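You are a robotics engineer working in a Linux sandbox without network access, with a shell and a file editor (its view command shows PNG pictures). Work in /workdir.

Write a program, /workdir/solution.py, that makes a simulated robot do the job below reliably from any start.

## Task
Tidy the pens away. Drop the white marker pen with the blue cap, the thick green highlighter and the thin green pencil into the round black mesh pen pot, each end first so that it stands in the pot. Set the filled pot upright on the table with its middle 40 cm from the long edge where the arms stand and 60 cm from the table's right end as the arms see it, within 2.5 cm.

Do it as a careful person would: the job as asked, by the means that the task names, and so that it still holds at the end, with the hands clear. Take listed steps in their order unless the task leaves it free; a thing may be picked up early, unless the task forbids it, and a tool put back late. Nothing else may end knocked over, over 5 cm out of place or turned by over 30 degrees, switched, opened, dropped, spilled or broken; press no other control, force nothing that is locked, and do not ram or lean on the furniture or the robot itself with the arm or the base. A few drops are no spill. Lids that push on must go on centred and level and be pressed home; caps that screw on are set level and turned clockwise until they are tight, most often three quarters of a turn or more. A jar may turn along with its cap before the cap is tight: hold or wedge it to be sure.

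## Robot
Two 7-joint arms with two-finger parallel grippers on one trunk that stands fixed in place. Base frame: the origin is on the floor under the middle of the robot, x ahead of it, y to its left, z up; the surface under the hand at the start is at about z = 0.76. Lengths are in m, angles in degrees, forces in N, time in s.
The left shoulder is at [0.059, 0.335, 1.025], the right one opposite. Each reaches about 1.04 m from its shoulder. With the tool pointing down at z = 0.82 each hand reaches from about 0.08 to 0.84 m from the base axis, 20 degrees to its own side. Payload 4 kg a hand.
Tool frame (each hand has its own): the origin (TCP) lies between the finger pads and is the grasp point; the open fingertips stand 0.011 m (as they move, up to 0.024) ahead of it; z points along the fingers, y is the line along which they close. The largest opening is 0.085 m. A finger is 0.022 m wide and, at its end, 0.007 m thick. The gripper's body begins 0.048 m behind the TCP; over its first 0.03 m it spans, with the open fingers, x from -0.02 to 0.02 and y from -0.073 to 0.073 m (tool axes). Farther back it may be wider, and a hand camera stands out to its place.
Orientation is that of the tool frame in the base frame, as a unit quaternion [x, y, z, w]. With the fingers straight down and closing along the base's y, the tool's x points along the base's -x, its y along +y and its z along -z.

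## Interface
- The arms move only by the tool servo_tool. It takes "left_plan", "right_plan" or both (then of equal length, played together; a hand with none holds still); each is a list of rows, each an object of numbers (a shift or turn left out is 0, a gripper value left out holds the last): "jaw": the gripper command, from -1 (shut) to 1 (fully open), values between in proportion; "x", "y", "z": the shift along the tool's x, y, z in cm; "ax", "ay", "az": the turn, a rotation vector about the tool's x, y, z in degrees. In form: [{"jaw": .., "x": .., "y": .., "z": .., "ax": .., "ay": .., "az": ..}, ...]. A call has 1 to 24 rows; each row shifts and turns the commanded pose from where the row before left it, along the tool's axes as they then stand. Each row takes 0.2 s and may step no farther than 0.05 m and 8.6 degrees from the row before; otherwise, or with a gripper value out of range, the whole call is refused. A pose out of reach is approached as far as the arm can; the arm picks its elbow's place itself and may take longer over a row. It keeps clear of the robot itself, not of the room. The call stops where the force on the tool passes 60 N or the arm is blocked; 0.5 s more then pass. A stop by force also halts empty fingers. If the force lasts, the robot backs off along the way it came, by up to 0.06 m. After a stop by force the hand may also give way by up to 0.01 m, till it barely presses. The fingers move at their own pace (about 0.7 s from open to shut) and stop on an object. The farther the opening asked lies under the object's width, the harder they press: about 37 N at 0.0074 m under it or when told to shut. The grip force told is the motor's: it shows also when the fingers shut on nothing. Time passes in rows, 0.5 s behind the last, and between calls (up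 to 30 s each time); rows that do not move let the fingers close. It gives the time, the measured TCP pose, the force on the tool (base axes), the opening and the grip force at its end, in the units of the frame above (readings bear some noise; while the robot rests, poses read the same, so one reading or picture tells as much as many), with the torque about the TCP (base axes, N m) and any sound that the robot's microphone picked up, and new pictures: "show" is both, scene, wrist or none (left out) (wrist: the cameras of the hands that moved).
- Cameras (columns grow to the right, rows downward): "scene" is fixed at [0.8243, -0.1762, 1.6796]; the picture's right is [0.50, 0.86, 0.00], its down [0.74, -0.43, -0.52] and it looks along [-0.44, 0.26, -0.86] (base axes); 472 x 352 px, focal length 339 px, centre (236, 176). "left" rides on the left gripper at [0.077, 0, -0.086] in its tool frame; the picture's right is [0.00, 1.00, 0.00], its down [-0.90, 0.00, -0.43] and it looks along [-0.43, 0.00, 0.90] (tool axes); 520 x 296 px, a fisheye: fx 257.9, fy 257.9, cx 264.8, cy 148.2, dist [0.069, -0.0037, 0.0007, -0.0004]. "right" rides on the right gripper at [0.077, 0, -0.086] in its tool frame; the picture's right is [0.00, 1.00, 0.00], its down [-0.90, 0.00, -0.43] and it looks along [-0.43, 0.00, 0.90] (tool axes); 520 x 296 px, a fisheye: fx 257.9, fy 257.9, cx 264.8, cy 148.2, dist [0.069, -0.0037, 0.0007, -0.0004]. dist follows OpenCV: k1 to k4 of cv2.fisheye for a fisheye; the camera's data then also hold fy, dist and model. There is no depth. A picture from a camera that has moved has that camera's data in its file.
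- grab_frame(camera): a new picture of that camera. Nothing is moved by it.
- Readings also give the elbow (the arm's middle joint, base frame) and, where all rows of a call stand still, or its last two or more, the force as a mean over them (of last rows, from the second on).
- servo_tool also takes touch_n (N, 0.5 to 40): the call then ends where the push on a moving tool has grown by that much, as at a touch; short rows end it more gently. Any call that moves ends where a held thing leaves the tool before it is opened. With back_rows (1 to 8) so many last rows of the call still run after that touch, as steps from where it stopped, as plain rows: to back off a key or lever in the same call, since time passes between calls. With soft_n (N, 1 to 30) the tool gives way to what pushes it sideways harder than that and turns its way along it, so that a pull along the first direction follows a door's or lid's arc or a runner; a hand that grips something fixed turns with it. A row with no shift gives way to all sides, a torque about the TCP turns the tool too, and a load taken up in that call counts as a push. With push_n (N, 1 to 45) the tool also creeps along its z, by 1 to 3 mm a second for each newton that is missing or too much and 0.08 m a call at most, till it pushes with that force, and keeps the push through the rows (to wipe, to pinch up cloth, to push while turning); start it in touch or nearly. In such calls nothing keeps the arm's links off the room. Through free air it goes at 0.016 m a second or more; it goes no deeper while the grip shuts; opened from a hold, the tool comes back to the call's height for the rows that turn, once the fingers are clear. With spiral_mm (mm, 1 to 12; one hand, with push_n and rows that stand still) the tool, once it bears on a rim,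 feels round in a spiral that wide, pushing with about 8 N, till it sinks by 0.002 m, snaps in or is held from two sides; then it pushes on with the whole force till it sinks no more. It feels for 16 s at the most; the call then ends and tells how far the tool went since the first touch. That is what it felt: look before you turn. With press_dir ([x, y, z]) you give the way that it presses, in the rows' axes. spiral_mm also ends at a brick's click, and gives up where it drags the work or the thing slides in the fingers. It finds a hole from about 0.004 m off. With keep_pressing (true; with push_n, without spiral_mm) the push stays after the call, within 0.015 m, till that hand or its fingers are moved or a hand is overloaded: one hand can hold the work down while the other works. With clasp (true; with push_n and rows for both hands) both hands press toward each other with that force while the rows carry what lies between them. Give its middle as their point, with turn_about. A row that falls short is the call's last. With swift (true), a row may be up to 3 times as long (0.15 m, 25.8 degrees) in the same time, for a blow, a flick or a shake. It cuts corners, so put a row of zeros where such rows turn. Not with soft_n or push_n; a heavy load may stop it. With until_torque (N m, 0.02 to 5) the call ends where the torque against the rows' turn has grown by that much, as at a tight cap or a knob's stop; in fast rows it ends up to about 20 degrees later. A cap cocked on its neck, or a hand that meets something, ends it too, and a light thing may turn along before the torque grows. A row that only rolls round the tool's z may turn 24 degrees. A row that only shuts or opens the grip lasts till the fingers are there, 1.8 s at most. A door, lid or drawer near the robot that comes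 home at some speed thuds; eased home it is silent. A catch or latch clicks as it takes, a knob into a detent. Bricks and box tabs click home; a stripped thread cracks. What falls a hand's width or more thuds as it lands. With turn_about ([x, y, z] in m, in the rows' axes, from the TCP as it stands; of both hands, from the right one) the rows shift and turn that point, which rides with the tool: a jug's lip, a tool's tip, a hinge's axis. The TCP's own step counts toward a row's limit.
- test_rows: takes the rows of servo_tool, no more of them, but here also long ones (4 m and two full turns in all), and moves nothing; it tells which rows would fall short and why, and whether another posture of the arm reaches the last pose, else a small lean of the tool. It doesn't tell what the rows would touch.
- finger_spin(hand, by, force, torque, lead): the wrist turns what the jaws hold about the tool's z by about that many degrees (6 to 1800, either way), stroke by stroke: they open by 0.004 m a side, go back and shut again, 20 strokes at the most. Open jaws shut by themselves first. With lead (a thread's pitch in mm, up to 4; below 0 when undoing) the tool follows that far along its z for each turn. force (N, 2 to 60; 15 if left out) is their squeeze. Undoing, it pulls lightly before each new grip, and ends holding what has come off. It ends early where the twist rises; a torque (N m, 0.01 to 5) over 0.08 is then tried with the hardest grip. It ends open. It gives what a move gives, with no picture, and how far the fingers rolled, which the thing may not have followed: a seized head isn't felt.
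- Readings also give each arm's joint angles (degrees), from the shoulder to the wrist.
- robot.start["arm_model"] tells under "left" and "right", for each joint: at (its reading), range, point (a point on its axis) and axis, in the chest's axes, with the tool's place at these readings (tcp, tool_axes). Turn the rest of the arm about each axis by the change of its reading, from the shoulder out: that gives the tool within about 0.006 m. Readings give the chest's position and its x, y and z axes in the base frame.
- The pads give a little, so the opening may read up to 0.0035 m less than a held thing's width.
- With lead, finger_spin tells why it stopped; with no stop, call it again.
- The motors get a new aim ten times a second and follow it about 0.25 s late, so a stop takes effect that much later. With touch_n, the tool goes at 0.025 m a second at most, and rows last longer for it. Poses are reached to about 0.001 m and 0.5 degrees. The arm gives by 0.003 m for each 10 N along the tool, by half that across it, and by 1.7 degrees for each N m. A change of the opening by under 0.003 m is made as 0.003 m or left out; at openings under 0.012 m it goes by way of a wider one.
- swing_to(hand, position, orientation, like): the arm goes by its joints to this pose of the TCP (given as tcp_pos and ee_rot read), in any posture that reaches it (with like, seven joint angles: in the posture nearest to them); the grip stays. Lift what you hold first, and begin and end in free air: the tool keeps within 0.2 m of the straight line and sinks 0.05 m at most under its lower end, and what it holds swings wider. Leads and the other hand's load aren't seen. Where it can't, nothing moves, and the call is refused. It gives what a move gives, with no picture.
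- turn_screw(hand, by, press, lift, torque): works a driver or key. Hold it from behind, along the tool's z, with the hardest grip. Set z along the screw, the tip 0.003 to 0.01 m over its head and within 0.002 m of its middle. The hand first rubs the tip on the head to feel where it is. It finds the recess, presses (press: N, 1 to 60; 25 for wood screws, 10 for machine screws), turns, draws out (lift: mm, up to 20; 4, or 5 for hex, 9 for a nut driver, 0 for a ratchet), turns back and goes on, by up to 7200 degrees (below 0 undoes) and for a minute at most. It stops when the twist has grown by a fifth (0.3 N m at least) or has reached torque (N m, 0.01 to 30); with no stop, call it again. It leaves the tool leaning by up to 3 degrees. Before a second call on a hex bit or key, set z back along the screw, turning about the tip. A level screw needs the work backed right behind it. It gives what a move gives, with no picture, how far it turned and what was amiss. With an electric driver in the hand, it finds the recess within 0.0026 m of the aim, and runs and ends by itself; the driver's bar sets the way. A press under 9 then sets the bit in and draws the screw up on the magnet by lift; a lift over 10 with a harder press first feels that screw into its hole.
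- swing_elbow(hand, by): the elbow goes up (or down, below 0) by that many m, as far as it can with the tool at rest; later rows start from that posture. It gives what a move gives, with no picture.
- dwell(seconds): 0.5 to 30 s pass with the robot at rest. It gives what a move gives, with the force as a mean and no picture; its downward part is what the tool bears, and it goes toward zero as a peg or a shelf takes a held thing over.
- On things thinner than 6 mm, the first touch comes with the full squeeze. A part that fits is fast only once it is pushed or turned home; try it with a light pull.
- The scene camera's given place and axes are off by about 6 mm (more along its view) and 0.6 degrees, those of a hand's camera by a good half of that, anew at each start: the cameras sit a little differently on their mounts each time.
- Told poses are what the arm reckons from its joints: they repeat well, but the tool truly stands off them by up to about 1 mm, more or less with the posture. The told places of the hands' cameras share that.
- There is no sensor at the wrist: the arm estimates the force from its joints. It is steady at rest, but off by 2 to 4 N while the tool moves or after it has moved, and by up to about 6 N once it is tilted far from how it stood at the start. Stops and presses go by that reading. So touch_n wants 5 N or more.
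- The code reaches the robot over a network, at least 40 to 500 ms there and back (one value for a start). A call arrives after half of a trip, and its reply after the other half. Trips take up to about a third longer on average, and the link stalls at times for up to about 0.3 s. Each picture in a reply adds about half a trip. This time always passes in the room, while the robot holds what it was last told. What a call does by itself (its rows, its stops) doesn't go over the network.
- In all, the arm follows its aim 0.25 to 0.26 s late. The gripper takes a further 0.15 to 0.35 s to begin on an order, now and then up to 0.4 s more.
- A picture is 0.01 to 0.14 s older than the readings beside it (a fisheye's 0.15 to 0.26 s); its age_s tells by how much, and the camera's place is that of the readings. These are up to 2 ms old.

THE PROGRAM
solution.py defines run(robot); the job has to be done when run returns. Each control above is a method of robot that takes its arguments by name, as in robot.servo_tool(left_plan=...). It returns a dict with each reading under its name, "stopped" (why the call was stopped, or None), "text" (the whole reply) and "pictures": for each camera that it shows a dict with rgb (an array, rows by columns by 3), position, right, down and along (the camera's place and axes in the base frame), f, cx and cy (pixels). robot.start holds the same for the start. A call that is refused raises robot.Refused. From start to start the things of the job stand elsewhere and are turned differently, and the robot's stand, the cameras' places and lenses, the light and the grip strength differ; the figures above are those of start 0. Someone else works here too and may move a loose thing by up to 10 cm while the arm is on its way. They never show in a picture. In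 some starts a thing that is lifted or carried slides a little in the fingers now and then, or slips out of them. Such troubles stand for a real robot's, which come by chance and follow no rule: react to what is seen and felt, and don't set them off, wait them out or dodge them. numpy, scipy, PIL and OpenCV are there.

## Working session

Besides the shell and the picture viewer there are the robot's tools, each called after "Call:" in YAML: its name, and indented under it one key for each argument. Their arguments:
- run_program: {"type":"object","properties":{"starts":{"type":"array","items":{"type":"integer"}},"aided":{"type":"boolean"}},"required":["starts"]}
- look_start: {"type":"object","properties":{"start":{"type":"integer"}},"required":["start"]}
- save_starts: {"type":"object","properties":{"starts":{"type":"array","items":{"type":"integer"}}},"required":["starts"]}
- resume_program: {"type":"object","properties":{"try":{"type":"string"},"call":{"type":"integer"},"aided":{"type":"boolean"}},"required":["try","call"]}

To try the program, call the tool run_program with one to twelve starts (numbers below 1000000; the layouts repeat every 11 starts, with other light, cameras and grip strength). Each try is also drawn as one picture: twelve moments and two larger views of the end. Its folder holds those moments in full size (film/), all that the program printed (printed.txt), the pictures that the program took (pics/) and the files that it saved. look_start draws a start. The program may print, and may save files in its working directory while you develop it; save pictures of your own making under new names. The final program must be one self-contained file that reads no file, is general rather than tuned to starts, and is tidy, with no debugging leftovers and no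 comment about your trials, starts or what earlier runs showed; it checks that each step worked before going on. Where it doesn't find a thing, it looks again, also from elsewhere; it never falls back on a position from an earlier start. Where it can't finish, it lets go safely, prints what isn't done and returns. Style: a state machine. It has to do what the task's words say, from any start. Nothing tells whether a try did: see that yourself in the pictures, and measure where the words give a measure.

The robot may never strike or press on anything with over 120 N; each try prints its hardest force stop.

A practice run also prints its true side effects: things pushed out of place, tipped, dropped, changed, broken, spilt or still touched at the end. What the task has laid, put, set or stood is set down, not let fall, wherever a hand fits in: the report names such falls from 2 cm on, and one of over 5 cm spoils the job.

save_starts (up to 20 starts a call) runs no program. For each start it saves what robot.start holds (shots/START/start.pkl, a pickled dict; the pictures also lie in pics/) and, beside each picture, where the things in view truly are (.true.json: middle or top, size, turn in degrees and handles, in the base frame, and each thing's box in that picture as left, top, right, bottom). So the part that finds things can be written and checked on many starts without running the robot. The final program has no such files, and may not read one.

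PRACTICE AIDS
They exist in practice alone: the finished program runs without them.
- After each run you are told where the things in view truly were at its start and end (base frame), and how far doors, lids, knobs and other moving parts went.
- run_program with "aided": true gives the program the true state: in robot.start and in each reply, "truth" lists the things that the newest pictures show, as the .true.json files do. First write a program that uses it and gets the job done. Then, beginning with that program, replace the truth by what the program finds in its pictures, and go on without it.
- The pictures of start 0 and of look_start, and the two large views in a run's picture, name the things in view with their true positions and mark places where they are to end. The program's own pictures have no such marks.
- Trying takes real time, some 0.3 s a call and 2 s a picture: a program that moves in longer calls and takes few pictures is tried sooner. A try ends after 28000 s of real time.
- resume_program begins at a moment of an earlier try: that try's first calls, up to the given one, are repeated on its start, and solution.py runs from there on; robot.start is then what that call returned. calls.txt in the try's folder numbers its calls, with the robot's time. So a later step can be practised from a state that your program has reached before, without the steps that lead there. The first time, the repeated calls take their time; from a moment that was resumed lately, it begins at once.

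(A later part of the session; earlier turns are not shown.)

View /workdir/dev/m0.png

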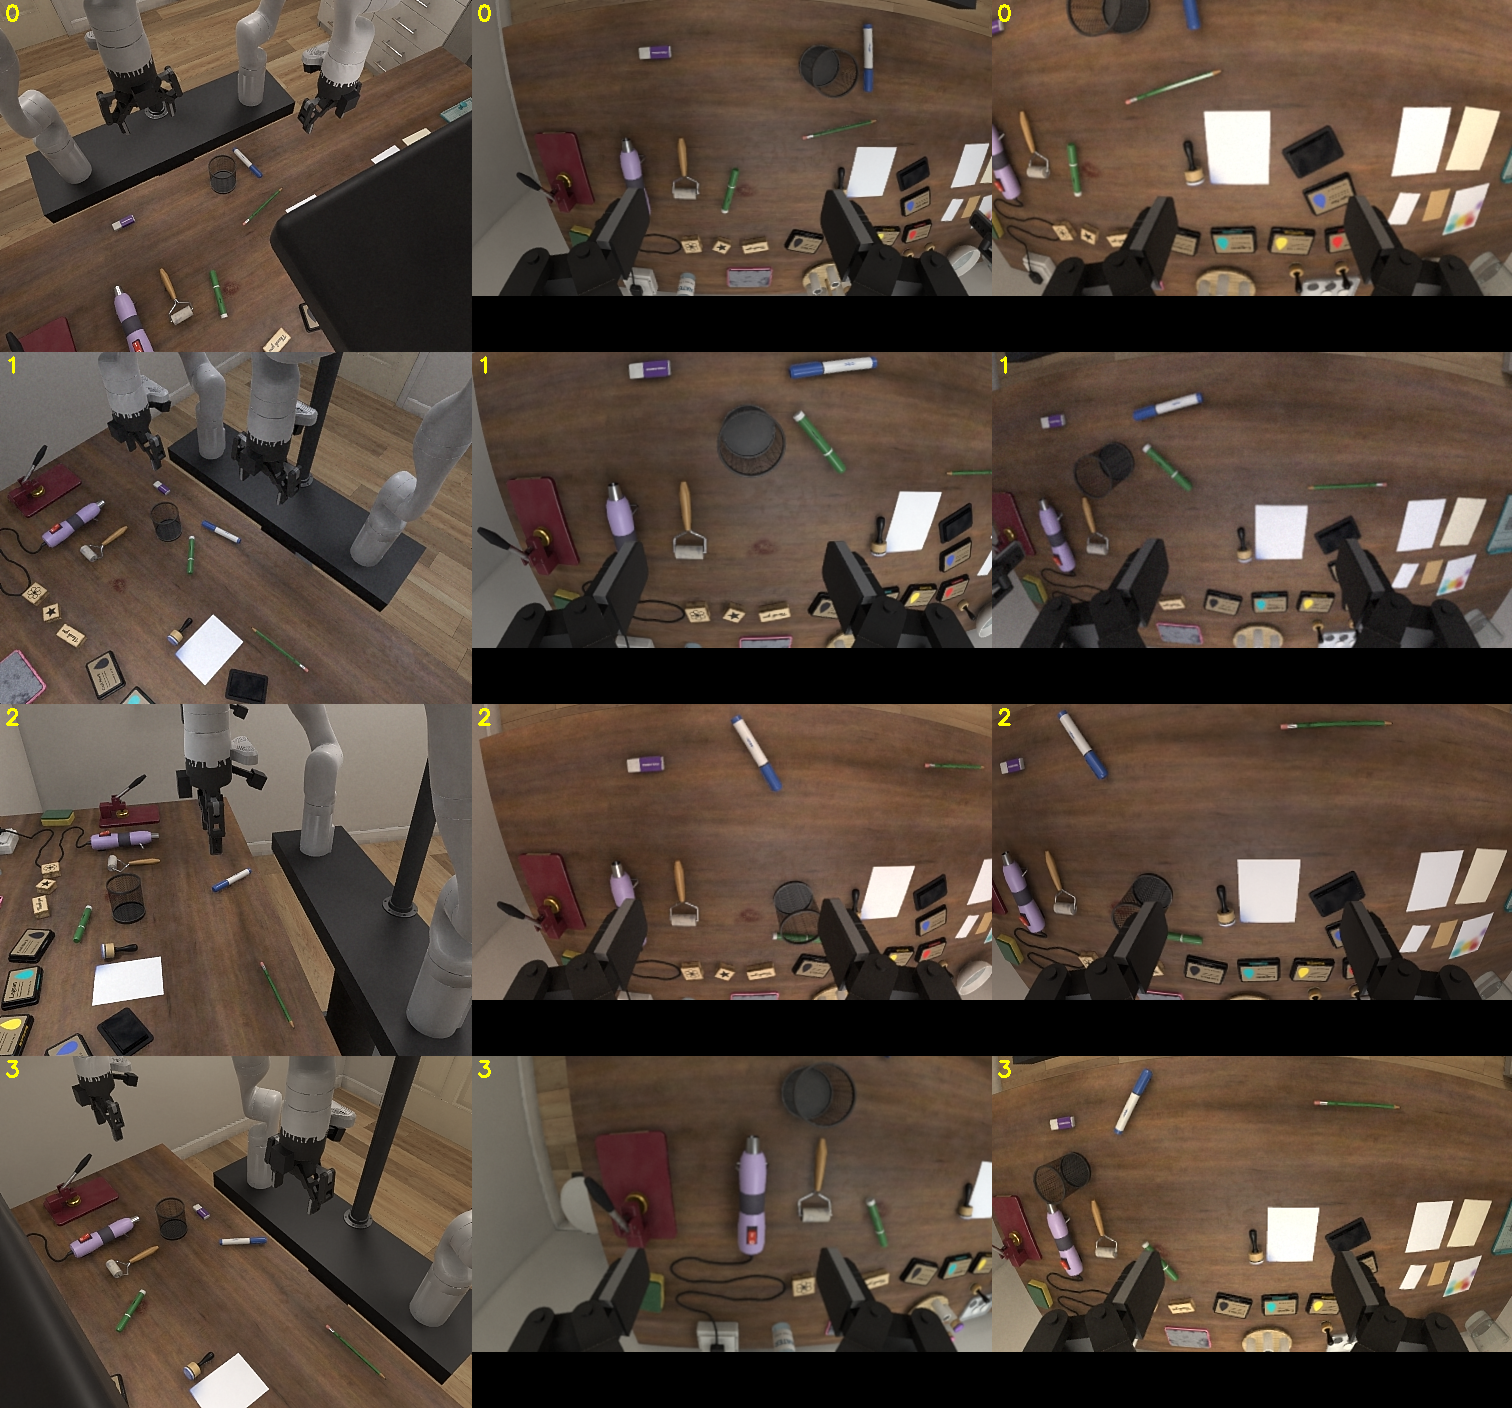

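View /workdir/dev/m1.png

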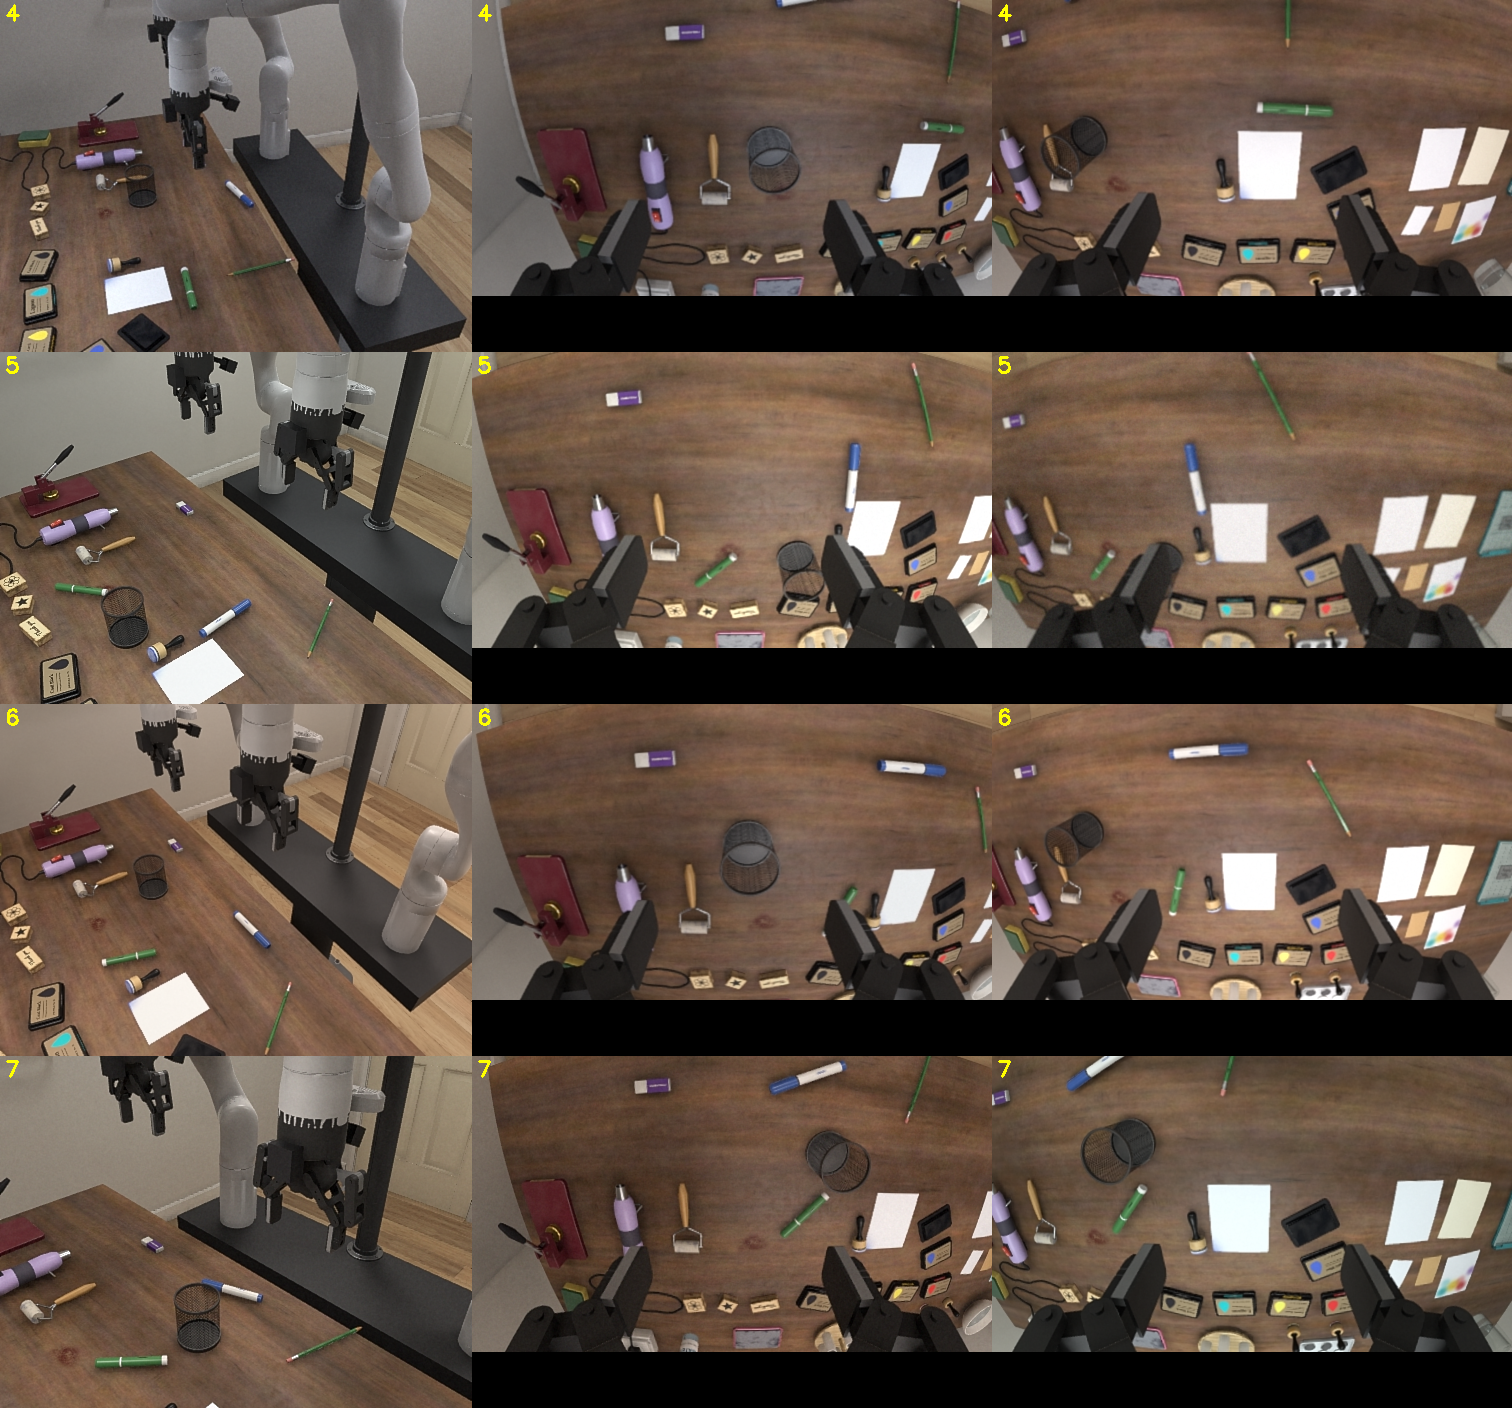

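View /workdir/dev/m2.png

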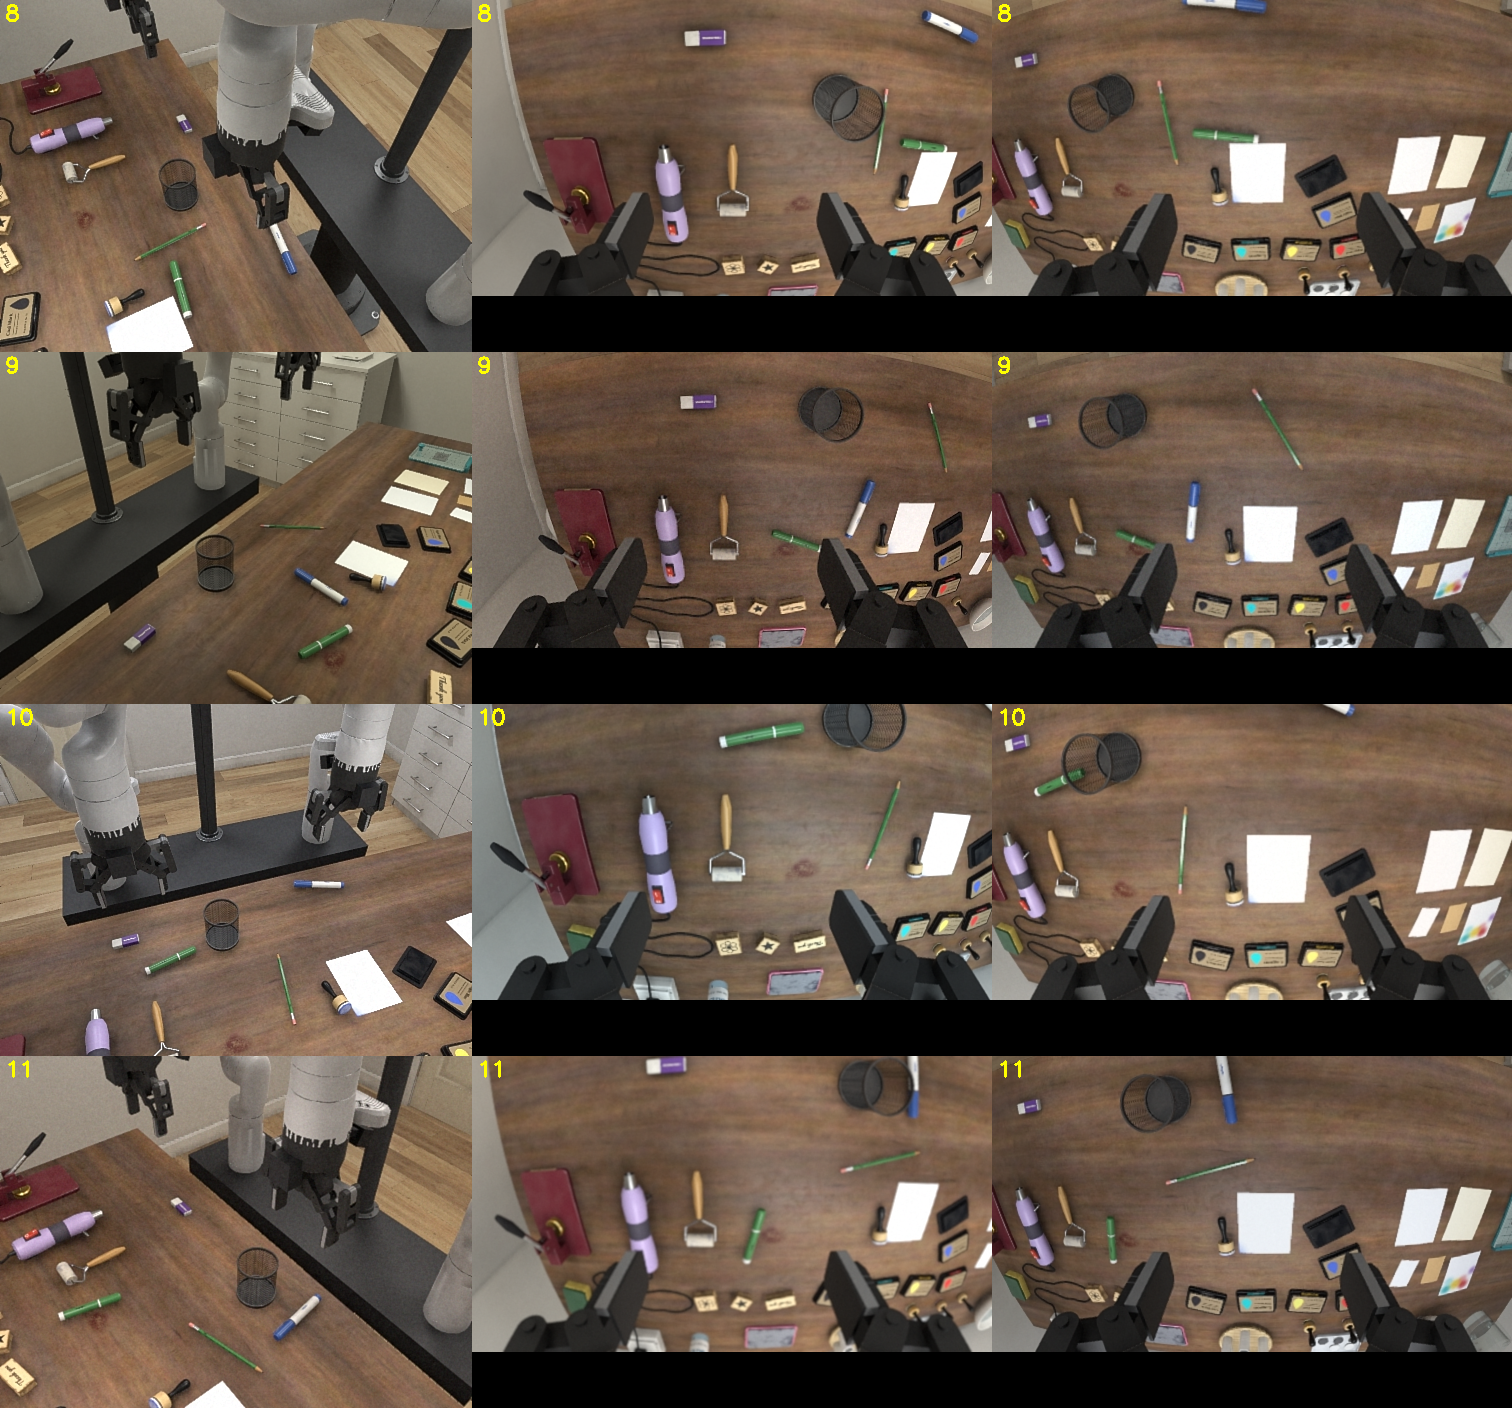

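```bash
cd /workdir; cat > dev/tab.py <<'E'
import json,glob,pickle,numpy as np
allt={}
for s in range(20):
    T={}
    for f in glob.glob(f'shots/{s}/pics/*.true.json'):
        for t in json.load(open(f))['things']: T[t['name']]=t
    st=pickle.load(open(f'shots/{s}/start.pkl','rb'))
    print('==',s,'table',T['craft table'],'chest',st['chest position'],st['chest axes'][0])
    print('   L',st['left_tcp_pos'],st['left_ee_rot'],'R',st['right_tcp_pos'],st['right_ee_rot'], 'scene',st['pictures']['scene']['position'],st['pictures']['scene']['f'], st['pictures']['left']['f'],st['pictures']['right']['f'])
    for n in ['marker pen','highlighter','pencil','pen pot','eraser']:
        if n in T: print('   ',n,T[n]['centre'],T[n]['size'],T[n]['yaw'],T[n]['tilt'])
    for n in T: allt.setdefault(n,T[n])
for n,t in allt.items(): print(n,{k:v for k,v in t.items() if k in('centre','size','yaw','foot_top_z','top')})
E
python3 dev/tab.py
```

```text
== 0 table {'name': 'craft table', 'top': [0.645, 0.25, 0.76], 'size': [1.76, 0.82], 'yaw': -90.0} chest [0.0, -0.0, 1.0249] [1.0, -0.0002, 0.0]
   L [0.4766, 0.261, 1.0748] [0.0, 1.0, 0.0, 0.0] R [0.3617, -0.1039, 1.1756] [0.0, 1.0, 0.0, -0.001] scene [ 0.8243 -0.1762  1.6796] 338.9 257.9 257.9
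    marker pen [0.321, 0.157, 0.769] [0.135, 0.02, 0.018] 9.0 0
    highlighter [0.632, -0.117, 0.768] [0.122, 0.017, 0.017] 167.0 0
    pencil [0.475, 0.121, 0.764] [0.172, 0.008, 0.008] 105.0 0
    pen pot [0.344, 0.057, 0.809] [0.08, 0.08, 0.098] 129.0 0
    eraser [0.32, -0.26, 0.766] [0.062, 0.022, 0.012] -90.0 0
== 1 table {'name': 'craft table', 'top': [0.645, 0.2, 0.76], 'size': [1.76, 0.82], 'yaw': -90.0} chest [-0.0, -0.0, 1.0248] [1.0, -0.0002, 0.0]
   L [0.3562, 0.1215, 1.1468] [0.0, 1.0, 0.0, 0.0] R [0.4214, -0.1832, 1.0734] [0.0, 1.0, 0.001, 0.0] scene [0.7294 0.3725 1.6602] 346.3 257.9 257.9
    marker pen [0.314, -0.04, 0.769] [0.135, 0.02, 0.018] -78.0 0
    highlighter [0.434, -0.05, 0.768] [0.122, 0.017, 0.017] 43.0 0
    pencil [0.472, 0.311, 0.764] [0.172, 0.008, 0.008] -87.0 0
    pen pot [0.418, -0.165, 0.809] [0.08, 0.08, 0.098] -27.0 0
    eraser [0.32, -0.31, 0.766] [0.062, 0.022, 0.012] -90.0 0
== 2 table {'name': 'craft table', 'top': [0.695, 0.15, 0.76], 'size': [1.76, 0.82], 'yaw': -90.0} chest [0.0, -0.0001, 1.0247] [1.0, 0.0, 0.0]
   L [0.4479, 0.1053, 1.0708] [0.0, 1.0, 0.0, 0.0] R [0.408, -0.213, 1.1052] [0.001, 1.0, 0.0, 0.001] scene [0.5387 0.7743 1.4404] 425.5 257.9 257.9
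    marker pen [0.359, -0.177, 0.769] [0.135, 0.02, 0.018] 32.0 0
    highlighter [0.747, -0.069, 0.768] [0.122, 0.017, 0.017] 81.0 0
    pencil [0.346, 0.226, 0.764] [0.172, 0.008, 0.008] 96.0 0
    pen pot [0.638, -0.094, 0.809] [0.08, 0.08, 0.098] -106.0 0
    eraser [0.37, -0.36, 0.766] [0.062, 0.022, 0.012] -90.0 0
== 3 table {'name': 'craft table', 'top': [0.645, 0.2, 0.76], 'size': [1.76, 0.82], 'yaw': -90.0} chest [-0.0001, -0.0, 1.0247] [1.0, 0.0, 0.0]
   L [0.3642, 0.094, 1.153] [0.0, 1.0, 0.0, 0.0] R [0.498, -0.4123, 1.0891] [0.0, 1.0, 0.0, 0.0] scene [0.7851 0.4624 1.6591] 411.1 257.9 257.9
    marker pen [0.297, -0.133, 0.769] [0.135, 0.02, 0.018] 145.0 0
    highlighter [0.661, -0.131, 0.768] [0.122, 0.017, 0.017] 31.0 0
    pencil [0.305, 0.289, 0.764] [0.172, 0.008, 0.008] 91.0 0
    pen pot [0.426, -0.301, 0.809] [0.08, 0.08, 0.098] 111.0 0
    eraser [0.32, -0.31, 0.766] [0.062, 0.022, 0.012] -90.0 0
== 4 table {'name': 'craft table', 'top': [0.645, 0.2, 0.76], 'size': [1.76, 0.82], 'yaw': -90.0} chest [-0.0, -0.0002, 1.0247] [1.0, -0.0002, 0.0]
   L [0.4341, 0.1502, 1.0834] [0.0, 1.0, 0.0, 0.0] R [0.4006, -0.2257, 1.1161] [0.0, 1.0, 0.0, 0.0] scene [0.609  0.9829 1.5915] 483.6 257.9 257.9
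    marker pen [0.257, -0.098, 0.769] [0.135, 0.02, 0.018] 104.0 0
    highlighter [0.477, 0.216, 0.768] [0.122, 0.017, 0.017] 88.0 0
    pencil [0.294, 0.198, 0.764] [0.172, 0.008, 0.008] 1.0 0
    pen pot [0.526, -0.166, 0.809] [0.08, 0.08, 0.098] -26.0 0
    eraser [0.32, -0.31, 0.766] [0.062, 0.022, 0.012] -90.0 0
== 5 table {'name': 'craft table', 'top': [0.695, 0.15, 0.76], 'size': [1.76, 0.82], 'yaw': -90.0} chest [-0.0, 0.0, 1.0247] [1.0, -0.0002, 0.0]
   L [0.4309, 0.1608, 1.1147] [0.0, 1.0, 0.0, 0.0] R [0.427, -0.1713, 1.1143] [0.001, 1.0, 0.0, 0.0] scene [0.8851 0.5791 1.498 ] 445.8 257.9 257.9
    marker pen [0.517, 0.051, 0.769] [0.135, 0.02, 0.018] -175.0 0
    highlighter [0.734, -0.217, 0.768] [0.122, 0.017, 0.017] -46.0 0
    pencil [0.369, 0.186, 0.764] [0.172, 0.008, 0.008] 28.0 0
    pen pot [0.7, -0.042, 0.809] [0.08, 0.08, 0.098] -179.0 0
    eraser [0.37, -0.36, 0.766] [0.062, 0.022, 0.012] -90.0 0
== 6 table {'name': 'craft table', 'top': [0.695, 0.2, 0.76], 'size': [1.76, 0.82], 'yaw': -90.0} chest [-0.0002, 0.0002, 1.0248] [1.0, -0.0002, 0.0]
   L [0.4203, 0.1863, 1.1377] [0.0, 1.0, 0.0, 0.0] R [0.4216, -0.1833, 1.071] [0.002, 1.0, 0.0, 0.0] scene [0.763  0.593  1.5141] 384.7 257.9 257.9
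    marker pen [0.372, 0.109, 0.769] [0.135, 0.02, 0.018] 92.0 0
    highlighter [0.66, 0.018, 0.768] [0.122, 0.017, 0.017] 161.0 0
    pencil [0.459, 0.329, 0.764] [0.172, 0.008, 0.008] 34.0 0
    pen pot [0.512, -0.168, 0.809] [0.08, 0.08, 0.098] -82.0 0
    eraser [0.37, -0.31, 0.766] [0.062, 0.022, 0.012] -90.0 0
== 7 table {'name': 'craft table', 'top': [0.645, 0.15, 0.76], 'size': [1.76, 0.82], 'yaw': -90.0} chest [0.0001, -0.0, 1.0249] [1.0, 0.0, 0.0]
   L [0.4332, 0.1537, 1.0886] [0.0, 1.0, 0.0, 0.0] R [0.4056, -0.2165, 1.1253] [0.001, 1.0, -0.001, -0.001] scene [0.8359 0.4421 1.391 ] 459.1 257.9 257.9
    marker pen [0.306, -0.1, 0.769] [0.135, 0.02, 0.018] -68.0 0
    highlighter [0.566, -0.084, 0.768] [0.122, 0.017, 0.017] -41.0 0
    pencil [0.288, 0.126, 0.764] [0.172, 0.008, 0.008] 165.0 9
    pen pot [0.439, -0.052, 0.809] [0.08, 0.08, 0.098] -19.0 0
    eraser [0.32, -0.36, 0.766] [0.062, 0.022, 0.012] -90.0 0
== 8 table {'name': 'craft table', 'top': [0.695, 0.15, 0.76], 'size': [1.76, 0.82], 'yaw': -90.0} chest [0.0, 0.0, 1.0249] [1.0, -0.0002, 0.0]
   L [0.4407, 0.1322, 1.1296] [0.001, 1.0, 0.001, -0.001] R [0.4442, -0.3131, 1.0843] [0.0, 1.0, 0.0, 0.0] scene [0.5894 0.3935 1.5775] 411.0 257.9 257.9
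    marker pen [0.316, 0.074, 0.769] [0.135, 0.02, 0.018] 82.0 0
    highlighter [0.55, 0.067, 0.768] [0.122, 0.017, 0.017] -97.0 0
    pencil [0.528, -0.043, 0.764] [0.172, 0.008, 0.008] 5.0 0
    pen pot [0.464, -0.145, 0.809] [0.08, 0.08, 0.098] -169.0 0
    eraser [0.37, -0.36, 0.766] [0.062, 0.022, 0.012] -90.0 0
== 9 table {'name': 'craft table', 'top': [0.695, 0.25, 0.76], 'size': [1.76, 0.82], 'yaw': -90.0} chest [-0.0, 0.0002, 1.0248] [1.0, 0.0, 0.0]
   L [0.4134, 0.201, 1.1326] [0.0, 1.0, 0.0, 0.0] R [0.4172, -0.194, 1.1406] [0.0, 1.0, 0.0, 0.0] scene [ 0.8121 -0.5567  1.3699] 398.6 257.9 257.9
    marker pen [0.581, 0.07, 0.769] [0.135, 0.02, 0.018] 169.0 0
    highlighter [0.657, -0.061, 0.768] [0.122, 0.017, 0.017] -112.0 0
    pencil [0.417, 0.238, 0.764] [0.172, 0.008, 0.008] 32.0 0
    pen pot [0.38, -0.043, 0.809] [0.08, 0.08, 0.098] -106.0 0
    eraser [0.37, -0.26, 0.766] [0.062, 0.022, 0.012] -90.0 0
== 10 table {'name': 'craft table', 'top': [0.645, 0.2, 0.76], 'size': [1.76, 0.82], 'yaw': -90.0} chest [-0.0002, -0.0001, 1.0246] [1.0, -0.0002, 0.0]
   L [0.4371, 0.1408, 1.0768] [0.001, 1.0, 0.0, -0.001] R [0.4807, -0.2537, 1.0772] [0.0, 1.0, 0.0, 0.001] scene [ 0.9277 -0.2207  1.5071] 381.5 257.9 257.9
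    marker pen [0.292, 0.218, 0.769] [0.135, 0.02, 0.018] -110.0 0
    highlighter [0.407, -0.216, 0.768] [0.122, 0.017, 0.017] 102.0 0
    pencil [0.551, 0.008, 0.764] [0.172, 0.008, 0.008] 169.0 0
    pen pot [0.378, -0.084, 0.809] [0.08, 0.08, 0.098] -174.0 0
    eraser [0.32, -0.31, 0.766] [0.062, 0.022, 0.012] -90.0 0
== 11 table {'name': 'craft table', 'top': [0.645, 0.25, 0.76], 'size': [1.76, 0.82], 'yaw': -90.0} chest [0.0, -0.0, 1.025] [1.0, -0.0002, 0.0]
   L [0.4085, 0.2098, 1.1209] [0.002, 1.0, 0.001, 0.002] R [0.4343, -0.1511, 1.1086] [0.0, 1.0, 0.0, -0.001] scene [0.7696 0.5161 1.556 ] 478.2 257.9 257.9
    marker pen [0.321, 0.157, 0.769] [0.135, 0.02, 0.018] 9.0 0
    highlighter [0.632, -0.117, 0.768] [0.122, 0.017, 0.017] 167.0 0
    pencil [0.475, 0.121, 0.764] [0.172, 0.008, 0.008] 105.0 0
    pen pot [0.344, 0.057, 0.809] [0.08, 0.08, 0.098] 129.0 0
    eraser [0.32, -0.26, 0.766] [0.062, 0.022, 0.012] -90.0 0
== 12 table {'name': 'craft table', 'top': [0.645, 0.2, 0.76], 'size': [1.76, 0.82], 'yaw': -90.0} chest [-0.0001, 0.0, 1.0248] [1.0, -0.0002, 0.0]
   L [0.4439, 0.1193, 1.0998] [0.0, 1.0, 0.001, -0.001] R [0.4187, -0.1889, 1.1463] [0.0, 1.0, 0.0, -0.001] scene [0.7737 0.6557 1.4132] 345.2 257.9 257.9
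    marker pen [0.314, -0.04, 0.769] [0.135, 0.02, 0.018] -78.0 0
    highlighter [0.434, -0.05, 0.768] [0.122, 0.017, 0.017] 43.0 0
    pencil [0.472, 0.311, 0.764] [0.172, 0.008, 0.008] -87.0 0
    pen pot [0.418, -0.165, 0.809] [0.08, 0.08, 0.098] -27.0 0
    eraser [0.32, -0.31, 0.766] [0.062, 0.022, 0.012] -90.0 0
== 13 table {'name': 'craft table', 'top': [0.695, 0.15, 0.76], 'size': [1.76, 0.82], 'yaw': -90.0} chest [0.0001, -0.0001, 1.0248] [1.0, -0.0002, 0.0]
   L [0.4317, 0.1586, 1.1242] [0.0, 1.0, 0.0, 0.0] R [0.4147, -0.2008, 1.1035] [0.002, 1.0, -0.001, 0.002] scene [ 0.6545 -0.4249  1.6745] 389.4 257.9 257.9
    marker pen [0.359, -0.177, 0.769] [0.135, 0.02, 0.018] 32.0 0
    highlighter [0.747, -0.069, 0.768] [0.122, 0.017, 0.017] 81.0 0
    pencil [0.346, 0.226, 0.764] [0.172, 0.008, 0.008] 96.0 0
    pen pot [0.638, -0.094, 0.809] [0.08, 0.08, 0.098] -106.0 0
    eraser [0.37, -0.36, 0.766] [0.062, 0.022, 0.012] -90.0 0
== 14 table {'name': 'craft table', 'top': [0.645, 0.2, 0.76], 'size': [1.76, 0.82], 'yaw': -90.0} chest [0.0, 0.0001, 1.0249] [1.0, -0.0002, 0.0]
   L [0.3722, 0.0554, 1.1403] [0.0, 1.0, 0.0, 0.0] R [0.4213, -0.3442, 1.1068] [0.001, 1.0, 0.0, 0.0] scene [0.945  0.8419 1.7312] 483.6 257.9 257.9
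    marker pen [0.297, -0.133, 0.769] [0.135, 0.02, 0.018] 145.0 0
    highlighter [0.661, -0.131, 0.768] [0.122, 0.017, 0.017] 31.0 0
    pencil [0.305, 0.289, 0.764] [0.172, 0.008, 0.008] 91.0 0
    pen pot [0.426, -0.301, 0.809] [0.08, 0.08, 0.098] 111.0 0
    eraser [0.32, -0.31, 0.766] [0.062, 0.022, 0.012] -90.0 0
== 15 table {'name': 'craft table', 'top': [0.645, 0.2, 0.76], 'size': [1.76, 0.82], 'yaw': -90.0} chest [0.0001, -0.0, 1.0248] [1.0, 0.0, 0.0]
   L [0.4262, 0.1734, 1.0718] [0.0, 1.0, 0.0, 0.001] R [0.4058, -0.2158, 1.0952] [0.0, 1.0, 0.0, 0.0] scene [0.7875 0.5381 1.4236] 392.6 257.9 257.9
    marker pen [0.257, -0.098, 0.769] [0.135, 0.02, 0.018] 104.0 0
    highlighter [0.477, 0.216, 0.768] [0.122, 0.017, 0.017] 88.0 0
    pencil [0.294, 0.198, 0.764] [0.172, 0.008, 0.008] 1.0 0
    pen pot [0.526, -0.166, 0.809] [0.08, 0.08, 0.098] -26.0 0
    eraser [0.32, -0.31, 0.766] [0.062, 0.022, 0.012] -90.0 0
== 16 table {'name': 'craft table', 'top': [0.695, 0.15, 0.76], 'size': [1.76, 0.82], 'yaw': -90.0} chest [0.0, -0.0, 1.0249] [1.0, 0.0, 0.0]
   L [0.4456, 0.1138, 1.1171] [0.0, 1.0, 0.0, 0.0] R [0.4157, -0.195, 1.1046] [0.001, 1.0, 0.001, 0.001] scene [0.7846 0.6376 1.9925] 483.6 257.9 257.9
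    marker pen [0.517, 0.051, 0.769] [0.135, 0.02, 0.018] -175.0 0
    highlighter [0.734, -0.217, 0.768] [0.122, 0.017, 0.017] -46.0 0
    pencil [0.369, 0.186, 0.764] [0.172, 0.008, 0.008] 28.0 0
    pen pot [0.7, -0.042, 0.809] [0.08, 0.08, 0.098] -179.0 0
    eraser [0.37, -0.36, 0.766] [0.062, 0.022, 0.012] -90.0 0
== 17 table {'name': 'craft table', 'top': [0.695, 0.2, 0.76], 'size': [1.76, 0.82], 'yaw': -90.0} chest [-0.0001, 0.0, 1.0249] [1.0, -0.0002, 0.0]
   L [0.4197, 0.1888, 1.0904] [-0.001, 1.0, 0.0, 0.001] R [0.4226, -0.1816, 1.1098] [0.001, 1.0, 0.0, 0.0] scene [0.6825 0.6523 1.4996] 369.0 257.9 257.9
    marker pen [0.372, 0.109, 0.769] [0.135, 0.02, 0.018] 92.0 0
    highlighter [0.66, 0.018, 0.768] [0.122, 0.017, 0.017] 161.0 0
    pencil [0.459, 0.329, 0.764] [0.172, 0.008, 0.008] 34.0 0
    pen pot [0.512, -0.168, 0.809] [0.08, 0.08, 0.098] -82.0 0
    eraser [0.37, -0.31, 0.766] [0.062, 0.022, 0.012] -90.0 0
== 18 table {'name': 'craft table', 'top': [0.645, 0.15, 0.76], 'size': [1.76, 0.82], 'yaw': -90.0} chest [-0.0, -0.0002, 1.0249] [1.0, -0.0002, 0.0]
   L [0.442, 0.1287, 1.0815] [0.001, 1.0, -0.001, 0.0] R [0.4664, -0.2798, 1.0777] [0.002, 1.0, -0.002, 0.001] scene [ 0.8439 -0.3291  1.5371] 393.3 257.9 257.9
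    marker pen [0.306, -0.1, 0.769] [0.135, 0.02, 0.018] -68.0 0
    highlighter [0.566, -0.084, 0.768] [0.122, 0.017, 0.017] -41.0 0
    pencil [0.288, 0.126, 0.764] [0.172, 0.008, 0.008] 165.0 9
    pen pot [0.439, -0.052, 0.809] [0.08, 0.08, 0.098] -19.0 0
    eraser [0.32, -0.36, 0.766] [0.062, 0.022, 0.012] -90.0 0
== 19 table {'name': 'craft table', 'top': [0.695, 0.15, 0.76], 'size': [1.76, 0.82], 'yaw': -90.0} chest [0.0001, -0.0001, 1.0249] [1.0, -0.0002, 0.0]
   L [0.3667, 0.0829, 1.1698] [0.001, 1.0, 0.0, 0.0] R [0.4629, -0.2847, 1.0999] [0.0, 1.0, 0.0, 0.001] scene [-0.0068 -0.4499  1.5636] 464.7 257.9 257.9
    marker pen [0.316, 0.074, 0.769] [0.135, 0.02, 0.018] 82.0 0
    highlighter [0.55, 0.067, 0.768] [0.122, 0.017, 0.017] -97.0 0
    pencil [0.528, -0.043, 0.764] [0.172, 0.008, 0.008] 5.0 0
    pen pot [0.464, -0.145, 0.809] [0.08, 0.08, 0.098] -169.0 0
    eraser [0.37, -0.36, 0.766] [0.062, 0.022, 0.012] -90.0 0
marker pen {'centre': [0.321, 0.157, 0.769], 'size': [0.135, 0.02, 0.018], 'yaw': 9.0, 'foot_top_z': [0.76, 0.778]}
pen pot {'centre': [0.344, 0.057, 0.809], 'size': [0.08, 0.08, 0.098], 'yaw': 129.0, 'foot_top_z': [0.76, 0.858]}
highlighter {'centre': [0.632, -0.117, 0.768], 'size': [0.122, 0.017, 0.017], 'yaw': 167.0, 'foot_top_z': [0.76, 0.777]}
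pencil {'centre': [0.475, 0.121, 0.764], 'size': [0.172, 0.008, 0.008], 'yaw': 105.0, 'foot_top_z': [0.76, 0.768]}
craft table {'top': [0.645, 0.25, 0.76], 'size': [1.76, 0.82], 'yaw': -90.0}
white card with a blue corner {'centre': [0.589, 0.226, 0.761]}
blue ink pad {'centre': [0.595, 0.358, 0.768], 'size': [0.096, 0.069, 0.016], 'yaw': -59.0, 'foot_top_z': [0.76, 0.775]}
blending tool for blue ink {'centre': [0.603, 0.144, 0.773], 'size': [0.031, 0.031, 0.072], 'yaw': -84.0, 'foot_top_z': [0.75, 0.795]}
blue foam pad {'centre': [0.642, 0.149, 0.779], 'size': [0.032, 0.032, 0.006], 'yaw': -84.0, 'foot_top_z': [0.76, 0.797]}
blue ink pad lid {'centre': [0.684, 0.401, 0.767], 'size': [0.096, 0.069, 0.014], 'yaw': -64.0, 'foot_top_z': [0.76, 0.774]}
eraser {'centre': [0.32, -0.26, 0.766], 'size': [0.062, 0.022, 0.012], 'yaw': -90.0, 'foot_top_z': [0.76, 0.772]}
teal ink pad lid {'centre': [0.8, 0.21, 0.772], 'size': [0.096, 0.069, 0.014], 'yaw': -87.0, 'foot_top_z': [0.765, 0.779]}
teal ink pad {'centre': [0.8, 0.21, 0.768], 'size': [0.096, 0.069, 0.016], 'yaw': -87.0, 'foot_top_z': [0.76, 0.775]}
ink roller {'centre': [0.567, -0.27, 0.767], 'size': [0.062, 0.137, 0.018], 'yaw': -90.0, 'foot_top_z': [0.755, 0.778]}
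rubber roller {'centre': [0.635, -0.27, 0.776]}
craft heat tool {'centre': [0.596, -0.385, 0.785], 'size': [0.06, 0.204, 0.053], 'yaw': -90.0, 'foot_top_z': [0.758, 0.812]}
heat tool switch {'centre': [0.655, -0.386, 0.815]}
embosser lever {'centre': [0.568, -0.59, 0.875]}
embosser die {'centre': [0.61, -0.59, 0.783]}
seal embosser {'centre': [0.587, -0.59, 0.803], 'size': [0.128, 0.205, 0.086], 'yaw': -90.0, 'foot_top_z': [0.76, 0.846]}
flower stamp {'centre': [0.805, -0.27, 0.772], 'size': [0.046, 0.046, 0.024], 'yaw': -80.0, 'foot_top_z': [0.76, 0.784]}
```

```bash
cd /workdir; cat > dev/geo.py <<'E'
import numpy as np,cv2,pickle,json,glob
def project(p,P):
    d=np.asarray(P,float)-p['position']
    x,y,z=d@p['right'],d@p['down'],d@p['along']
    if p.get('model')=='fisheye':
        r=np.hypot(x,y)+1e-12; th=np.arctan2(r,z); k=p['dist']
        td=th*(1+k[0]*th**2+k[1]*th**4+k[2]*th**6+k[3]*th**8)
        return np.stack([p['cx']+p['f']*td*x/r,p['cy']+p['fy']*td*y/r],-1)
    return np.stack([p['cx']+p['f']*x/z,p['cy']+p['f']*y/z],-1)
def ortho(p,x0,x1,y0,y1,res,z=0.76):
    xs=np.arange(x0,x1,res);ys=np.arange(y0,y1,res)
    X,Y=np.meshgrid(xs,ys,indexing='ij')
    uv=project(p,np.stack([X,Y,np.full_like(X,z)],-1)).astype(np.float32)
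    return cv2.remap(np.asarray(p['rgb']),uv[...,0],uv[...,1],cv2.INTER_CUBIC)
def load(s):
    st=pickle.load(open(f'/workdir/shots/{s}/start.pkl','rb'))
    T={}
    for f in glob.glob(f'/workdir/shots/{s}/pics/*.true.json'):
        for t in json.load(open(f))['things']: T[t['name']]=t
    return st,T
E
cat > dev/o1.py <<'E'
from geo import *
rows=[]
for s in [0,2,9]:
    st,T=load(s);r=[]
    for c in ['scene','right']:
        o=ortho(st['pictures'][c],0.1,0.9,-0.85,0.55,0.002)
        t=T['craft table']['top']
        ex=(t[0]-0.41-0.1)/0.002; ey=(t[1]-0.88+0.85)/0.002
        for k in range(0,700,20): cv2.line(o,(k,int(ex)),(k+5,int(ex)),(0,255,0),1);cv2.line(o,(int(ey),k),(int(ey),k+5),(0,255,0),1)
        r.append(o)
    rows.append(np.hstack(r))
cv2.imwrite('/workdir/dev/o.png',np.vstack(rows)[...,::-1])
E
cd dev; python3 o1.py
```

```text
(no output)
```

View /workdir/dev/o.png

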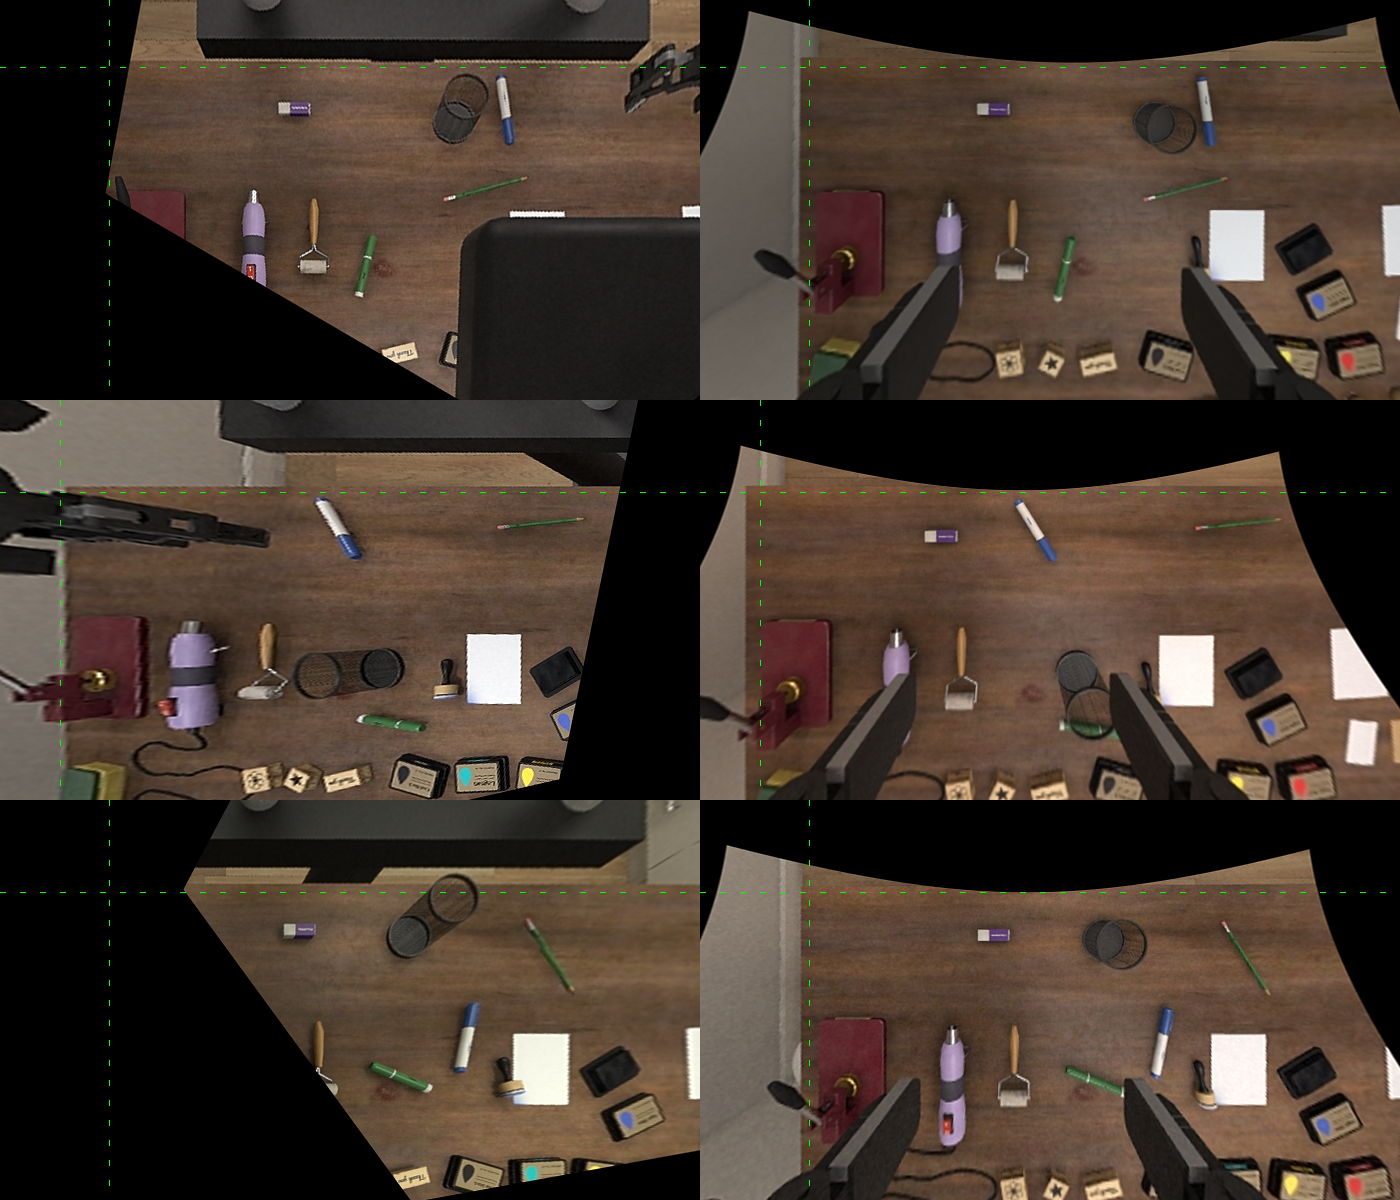

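Call:
look_start:
  start: 2

```text
t: 0.0
left_tcp_pos: [0.4479, 0.1053, 1.0708]
left_ee_rot: [0.0, 1.0, 0.0, 0.0]
left_contact_force: [0.0, 0.0, 0.0]
left_ft_torque: [0.0, 0.0, 0.0]
left_grip_width: 0.0852
left_grip_force: 0.0
left_joint angles: [13.6, 20.9, -24.4, 78.1, 8.6, 82.8, 142.3]
left_elbow: [0.2049, 0.3011, 1.4191]
right_tcp_pos: [0.408, -0.213, 1.1052]
right_ee_rot: [0.001, 1.0, 0.0, 0.001]
right_contact_force: [0.0, 0.0, 0.0]
right_ft_torque: [0.0, 0.0, 0.0]
right_grip_width: 0.0852
right_grip_force: 0.1
right_joint angles: [-36.8, 25.9, -84.4, 86.1, 25.8, 91.0, 133.4]
right_elbow: [0.196, -0.445, 1.4059]
chest position: [0.0, -0.0001, 1.0247]
chest axes: [[1.0, 0.0, 0.0], [0.0, 1.0, 0.0], [0.0, 0.0, 1.0]]
pictures: runs/002_start2/pics/000_scene.png, runs/002_start2/pics/000_right.png, runs/002_start2/pics/000_left.png
```

View /workdir/runs/002_start2/pics/000_right.png

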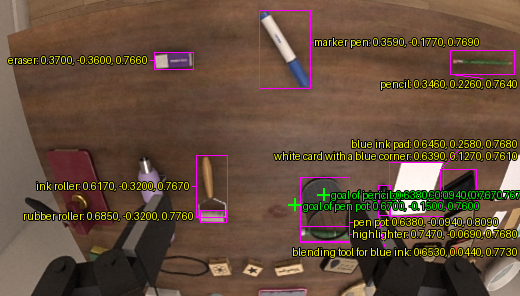

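```bash
cd /workdir; cat > dev/k0.py <<'E'
from geo import *
from scipy.spatial.transform import Rotation as Rot
np.set_printoptions(precision=4,suppress=True)
for s in (0,3):
  st,T=load(s)
  for h in ('left','right'):
    m=st['arm_model'][h]
    P=np.array(m['point']);A=np.array(m['axis']);A/=np.linalg.norm(A,axis=1)[:,None];q=np.radians(m['at'])
    tcp=np.array(m['tcp']);R=np.array(m['tool_axes']).T
    for j in range(6,-1,-1):
        r=Rot.from_rotvec(-q[j]*A[j]).as_matrix()
        P[j+1:]=(P[j+1:]-P[j])@r.T+P[j];A[j+1:]=A[j+1:]@r.T;tcp=r@(tcp-P[j])+P[j];R=r@R
    print(h);print(np.hstack([P,A]));print(tcp,R.ravel())
E
cd dev; python3 k0.py
python3 - <<'E'
import cv2,numpy as np
a=cv2.imread('/workdir/shots/8/pics/000_scene.png')[0:260,150:400]
b=cv2.imread('/workdir/shots/2/pics/000_scene.png')[0:200,130:330]
c=cv2.imread('/workdir/shots/7/pics/000_scene.png')[0:230,220:450]
o=np.hstack([cv2.resize(i,(520,540),interpolation=cv2.INTER_CUBIC) for i in (a,b,c)])
cv2.imwrite('/workdir/dev/o.png',(255*(o/255.)**0.6).astype(np.uint8))
E
```

```text
left
[[ 0.06    0.33   -0.1284  0.      0.     -1.    ]
 [ 0.06    0.3354  0.      0.      1.      0.    ]
 [ 0.06    0.3417  0.2104 -0.      0.      1.    ]
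 [ 0.06    0.3354  0.4207 -0.      1.      0.    ]
 [ 0.06    0.329   0.6291 -0.     -0.0001  1.    ]
 [ 0.06    0.3288  0.7351 -0.      1.      0.0001]
 [ 0.06    0.3286  0.9026  0.0001 -0.0001  1.    ]]
[0.0599 0.3287 1.0446] [-1.     -0.      0.0001  0.     -1.     -0.0001  0.0001 -0.0001  1.    ]
right
[[ 0.06   -0.33   -0.1284  0.      0.      1.    ]
 [ 0.06   -0.3354  0.     -0.      1.      0.    ]
 [ 0.06   -0.3418  0.2104  0.      0.     -1.    ]
 [ 0.06   -0.3354  0.4207 -0.      1.     -0.    ]
 [ 0.0599 -0.329   0.6292  0.0001 -0.0001 -1.    ]
 [ 0.0599 -0.3288  0.7352 -0.      1.     -0.    ]
 [ 0.0599 -0.3286  0.9027  0.0001 -0.0001 -1.    ]]
[ 0.06   -0.3287  1.0447] [-1.      0.0001 -0.0001 -0.0001 -1.      0.0001 -0.0001  0.0001  1.    ]
left
[[ 0.06    0.33   -0.1284  0.      0.     -1.    ]
 [ 0.0601  0.3354  0.     -0.      1.      0.    ]
 [ 0.06    0.3417  0.2104  0.      0.      1.    ]
 [ 0.06    0.3354  0.4207 -0.0001  1.      0.    ]
 [ 0.06    0.329   0.6291 -0.0001  0.      1.    ]
 [ 0.06    0.3288  0.7351 -0.0002  1.      0.    ]
 [ 0.06    0.3286  0.9025 -0.     -0.0001  1.    ]]
[0.06   0.3285 1.0446] [-1.      0.0002 -0.     -0.0002 -1.     -0.0001 -0.     -0.0001  1.    ]
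right
[[ 0.06   -0.33   -0.1284  0.      0.      1.    ]
 [ 0.06   -0.3353  0.     -0.0001  1.      0.    ]
 [ 0.0599 -0.3418  0.2104  0.      0.     -1.    ]
 [ 0.0599 -0.3353  0.4208 -0.0001  1.     -0.    ]
 [ 0.06   -0.329   0.6292  0.0001  0.0001 -1.    ]
 [ 0.06   -0.3288  0.7351 -0.      1.      0.    ]
 [ 0.0599 -0.3286  0.9025  0.0001 -0.     -1.    ]]
[ 0.0599 -0.3286  1.0446] [-1.     -0.     -0.0001  0.     -1.      0.     -0.0001  0.      1.    ]
```

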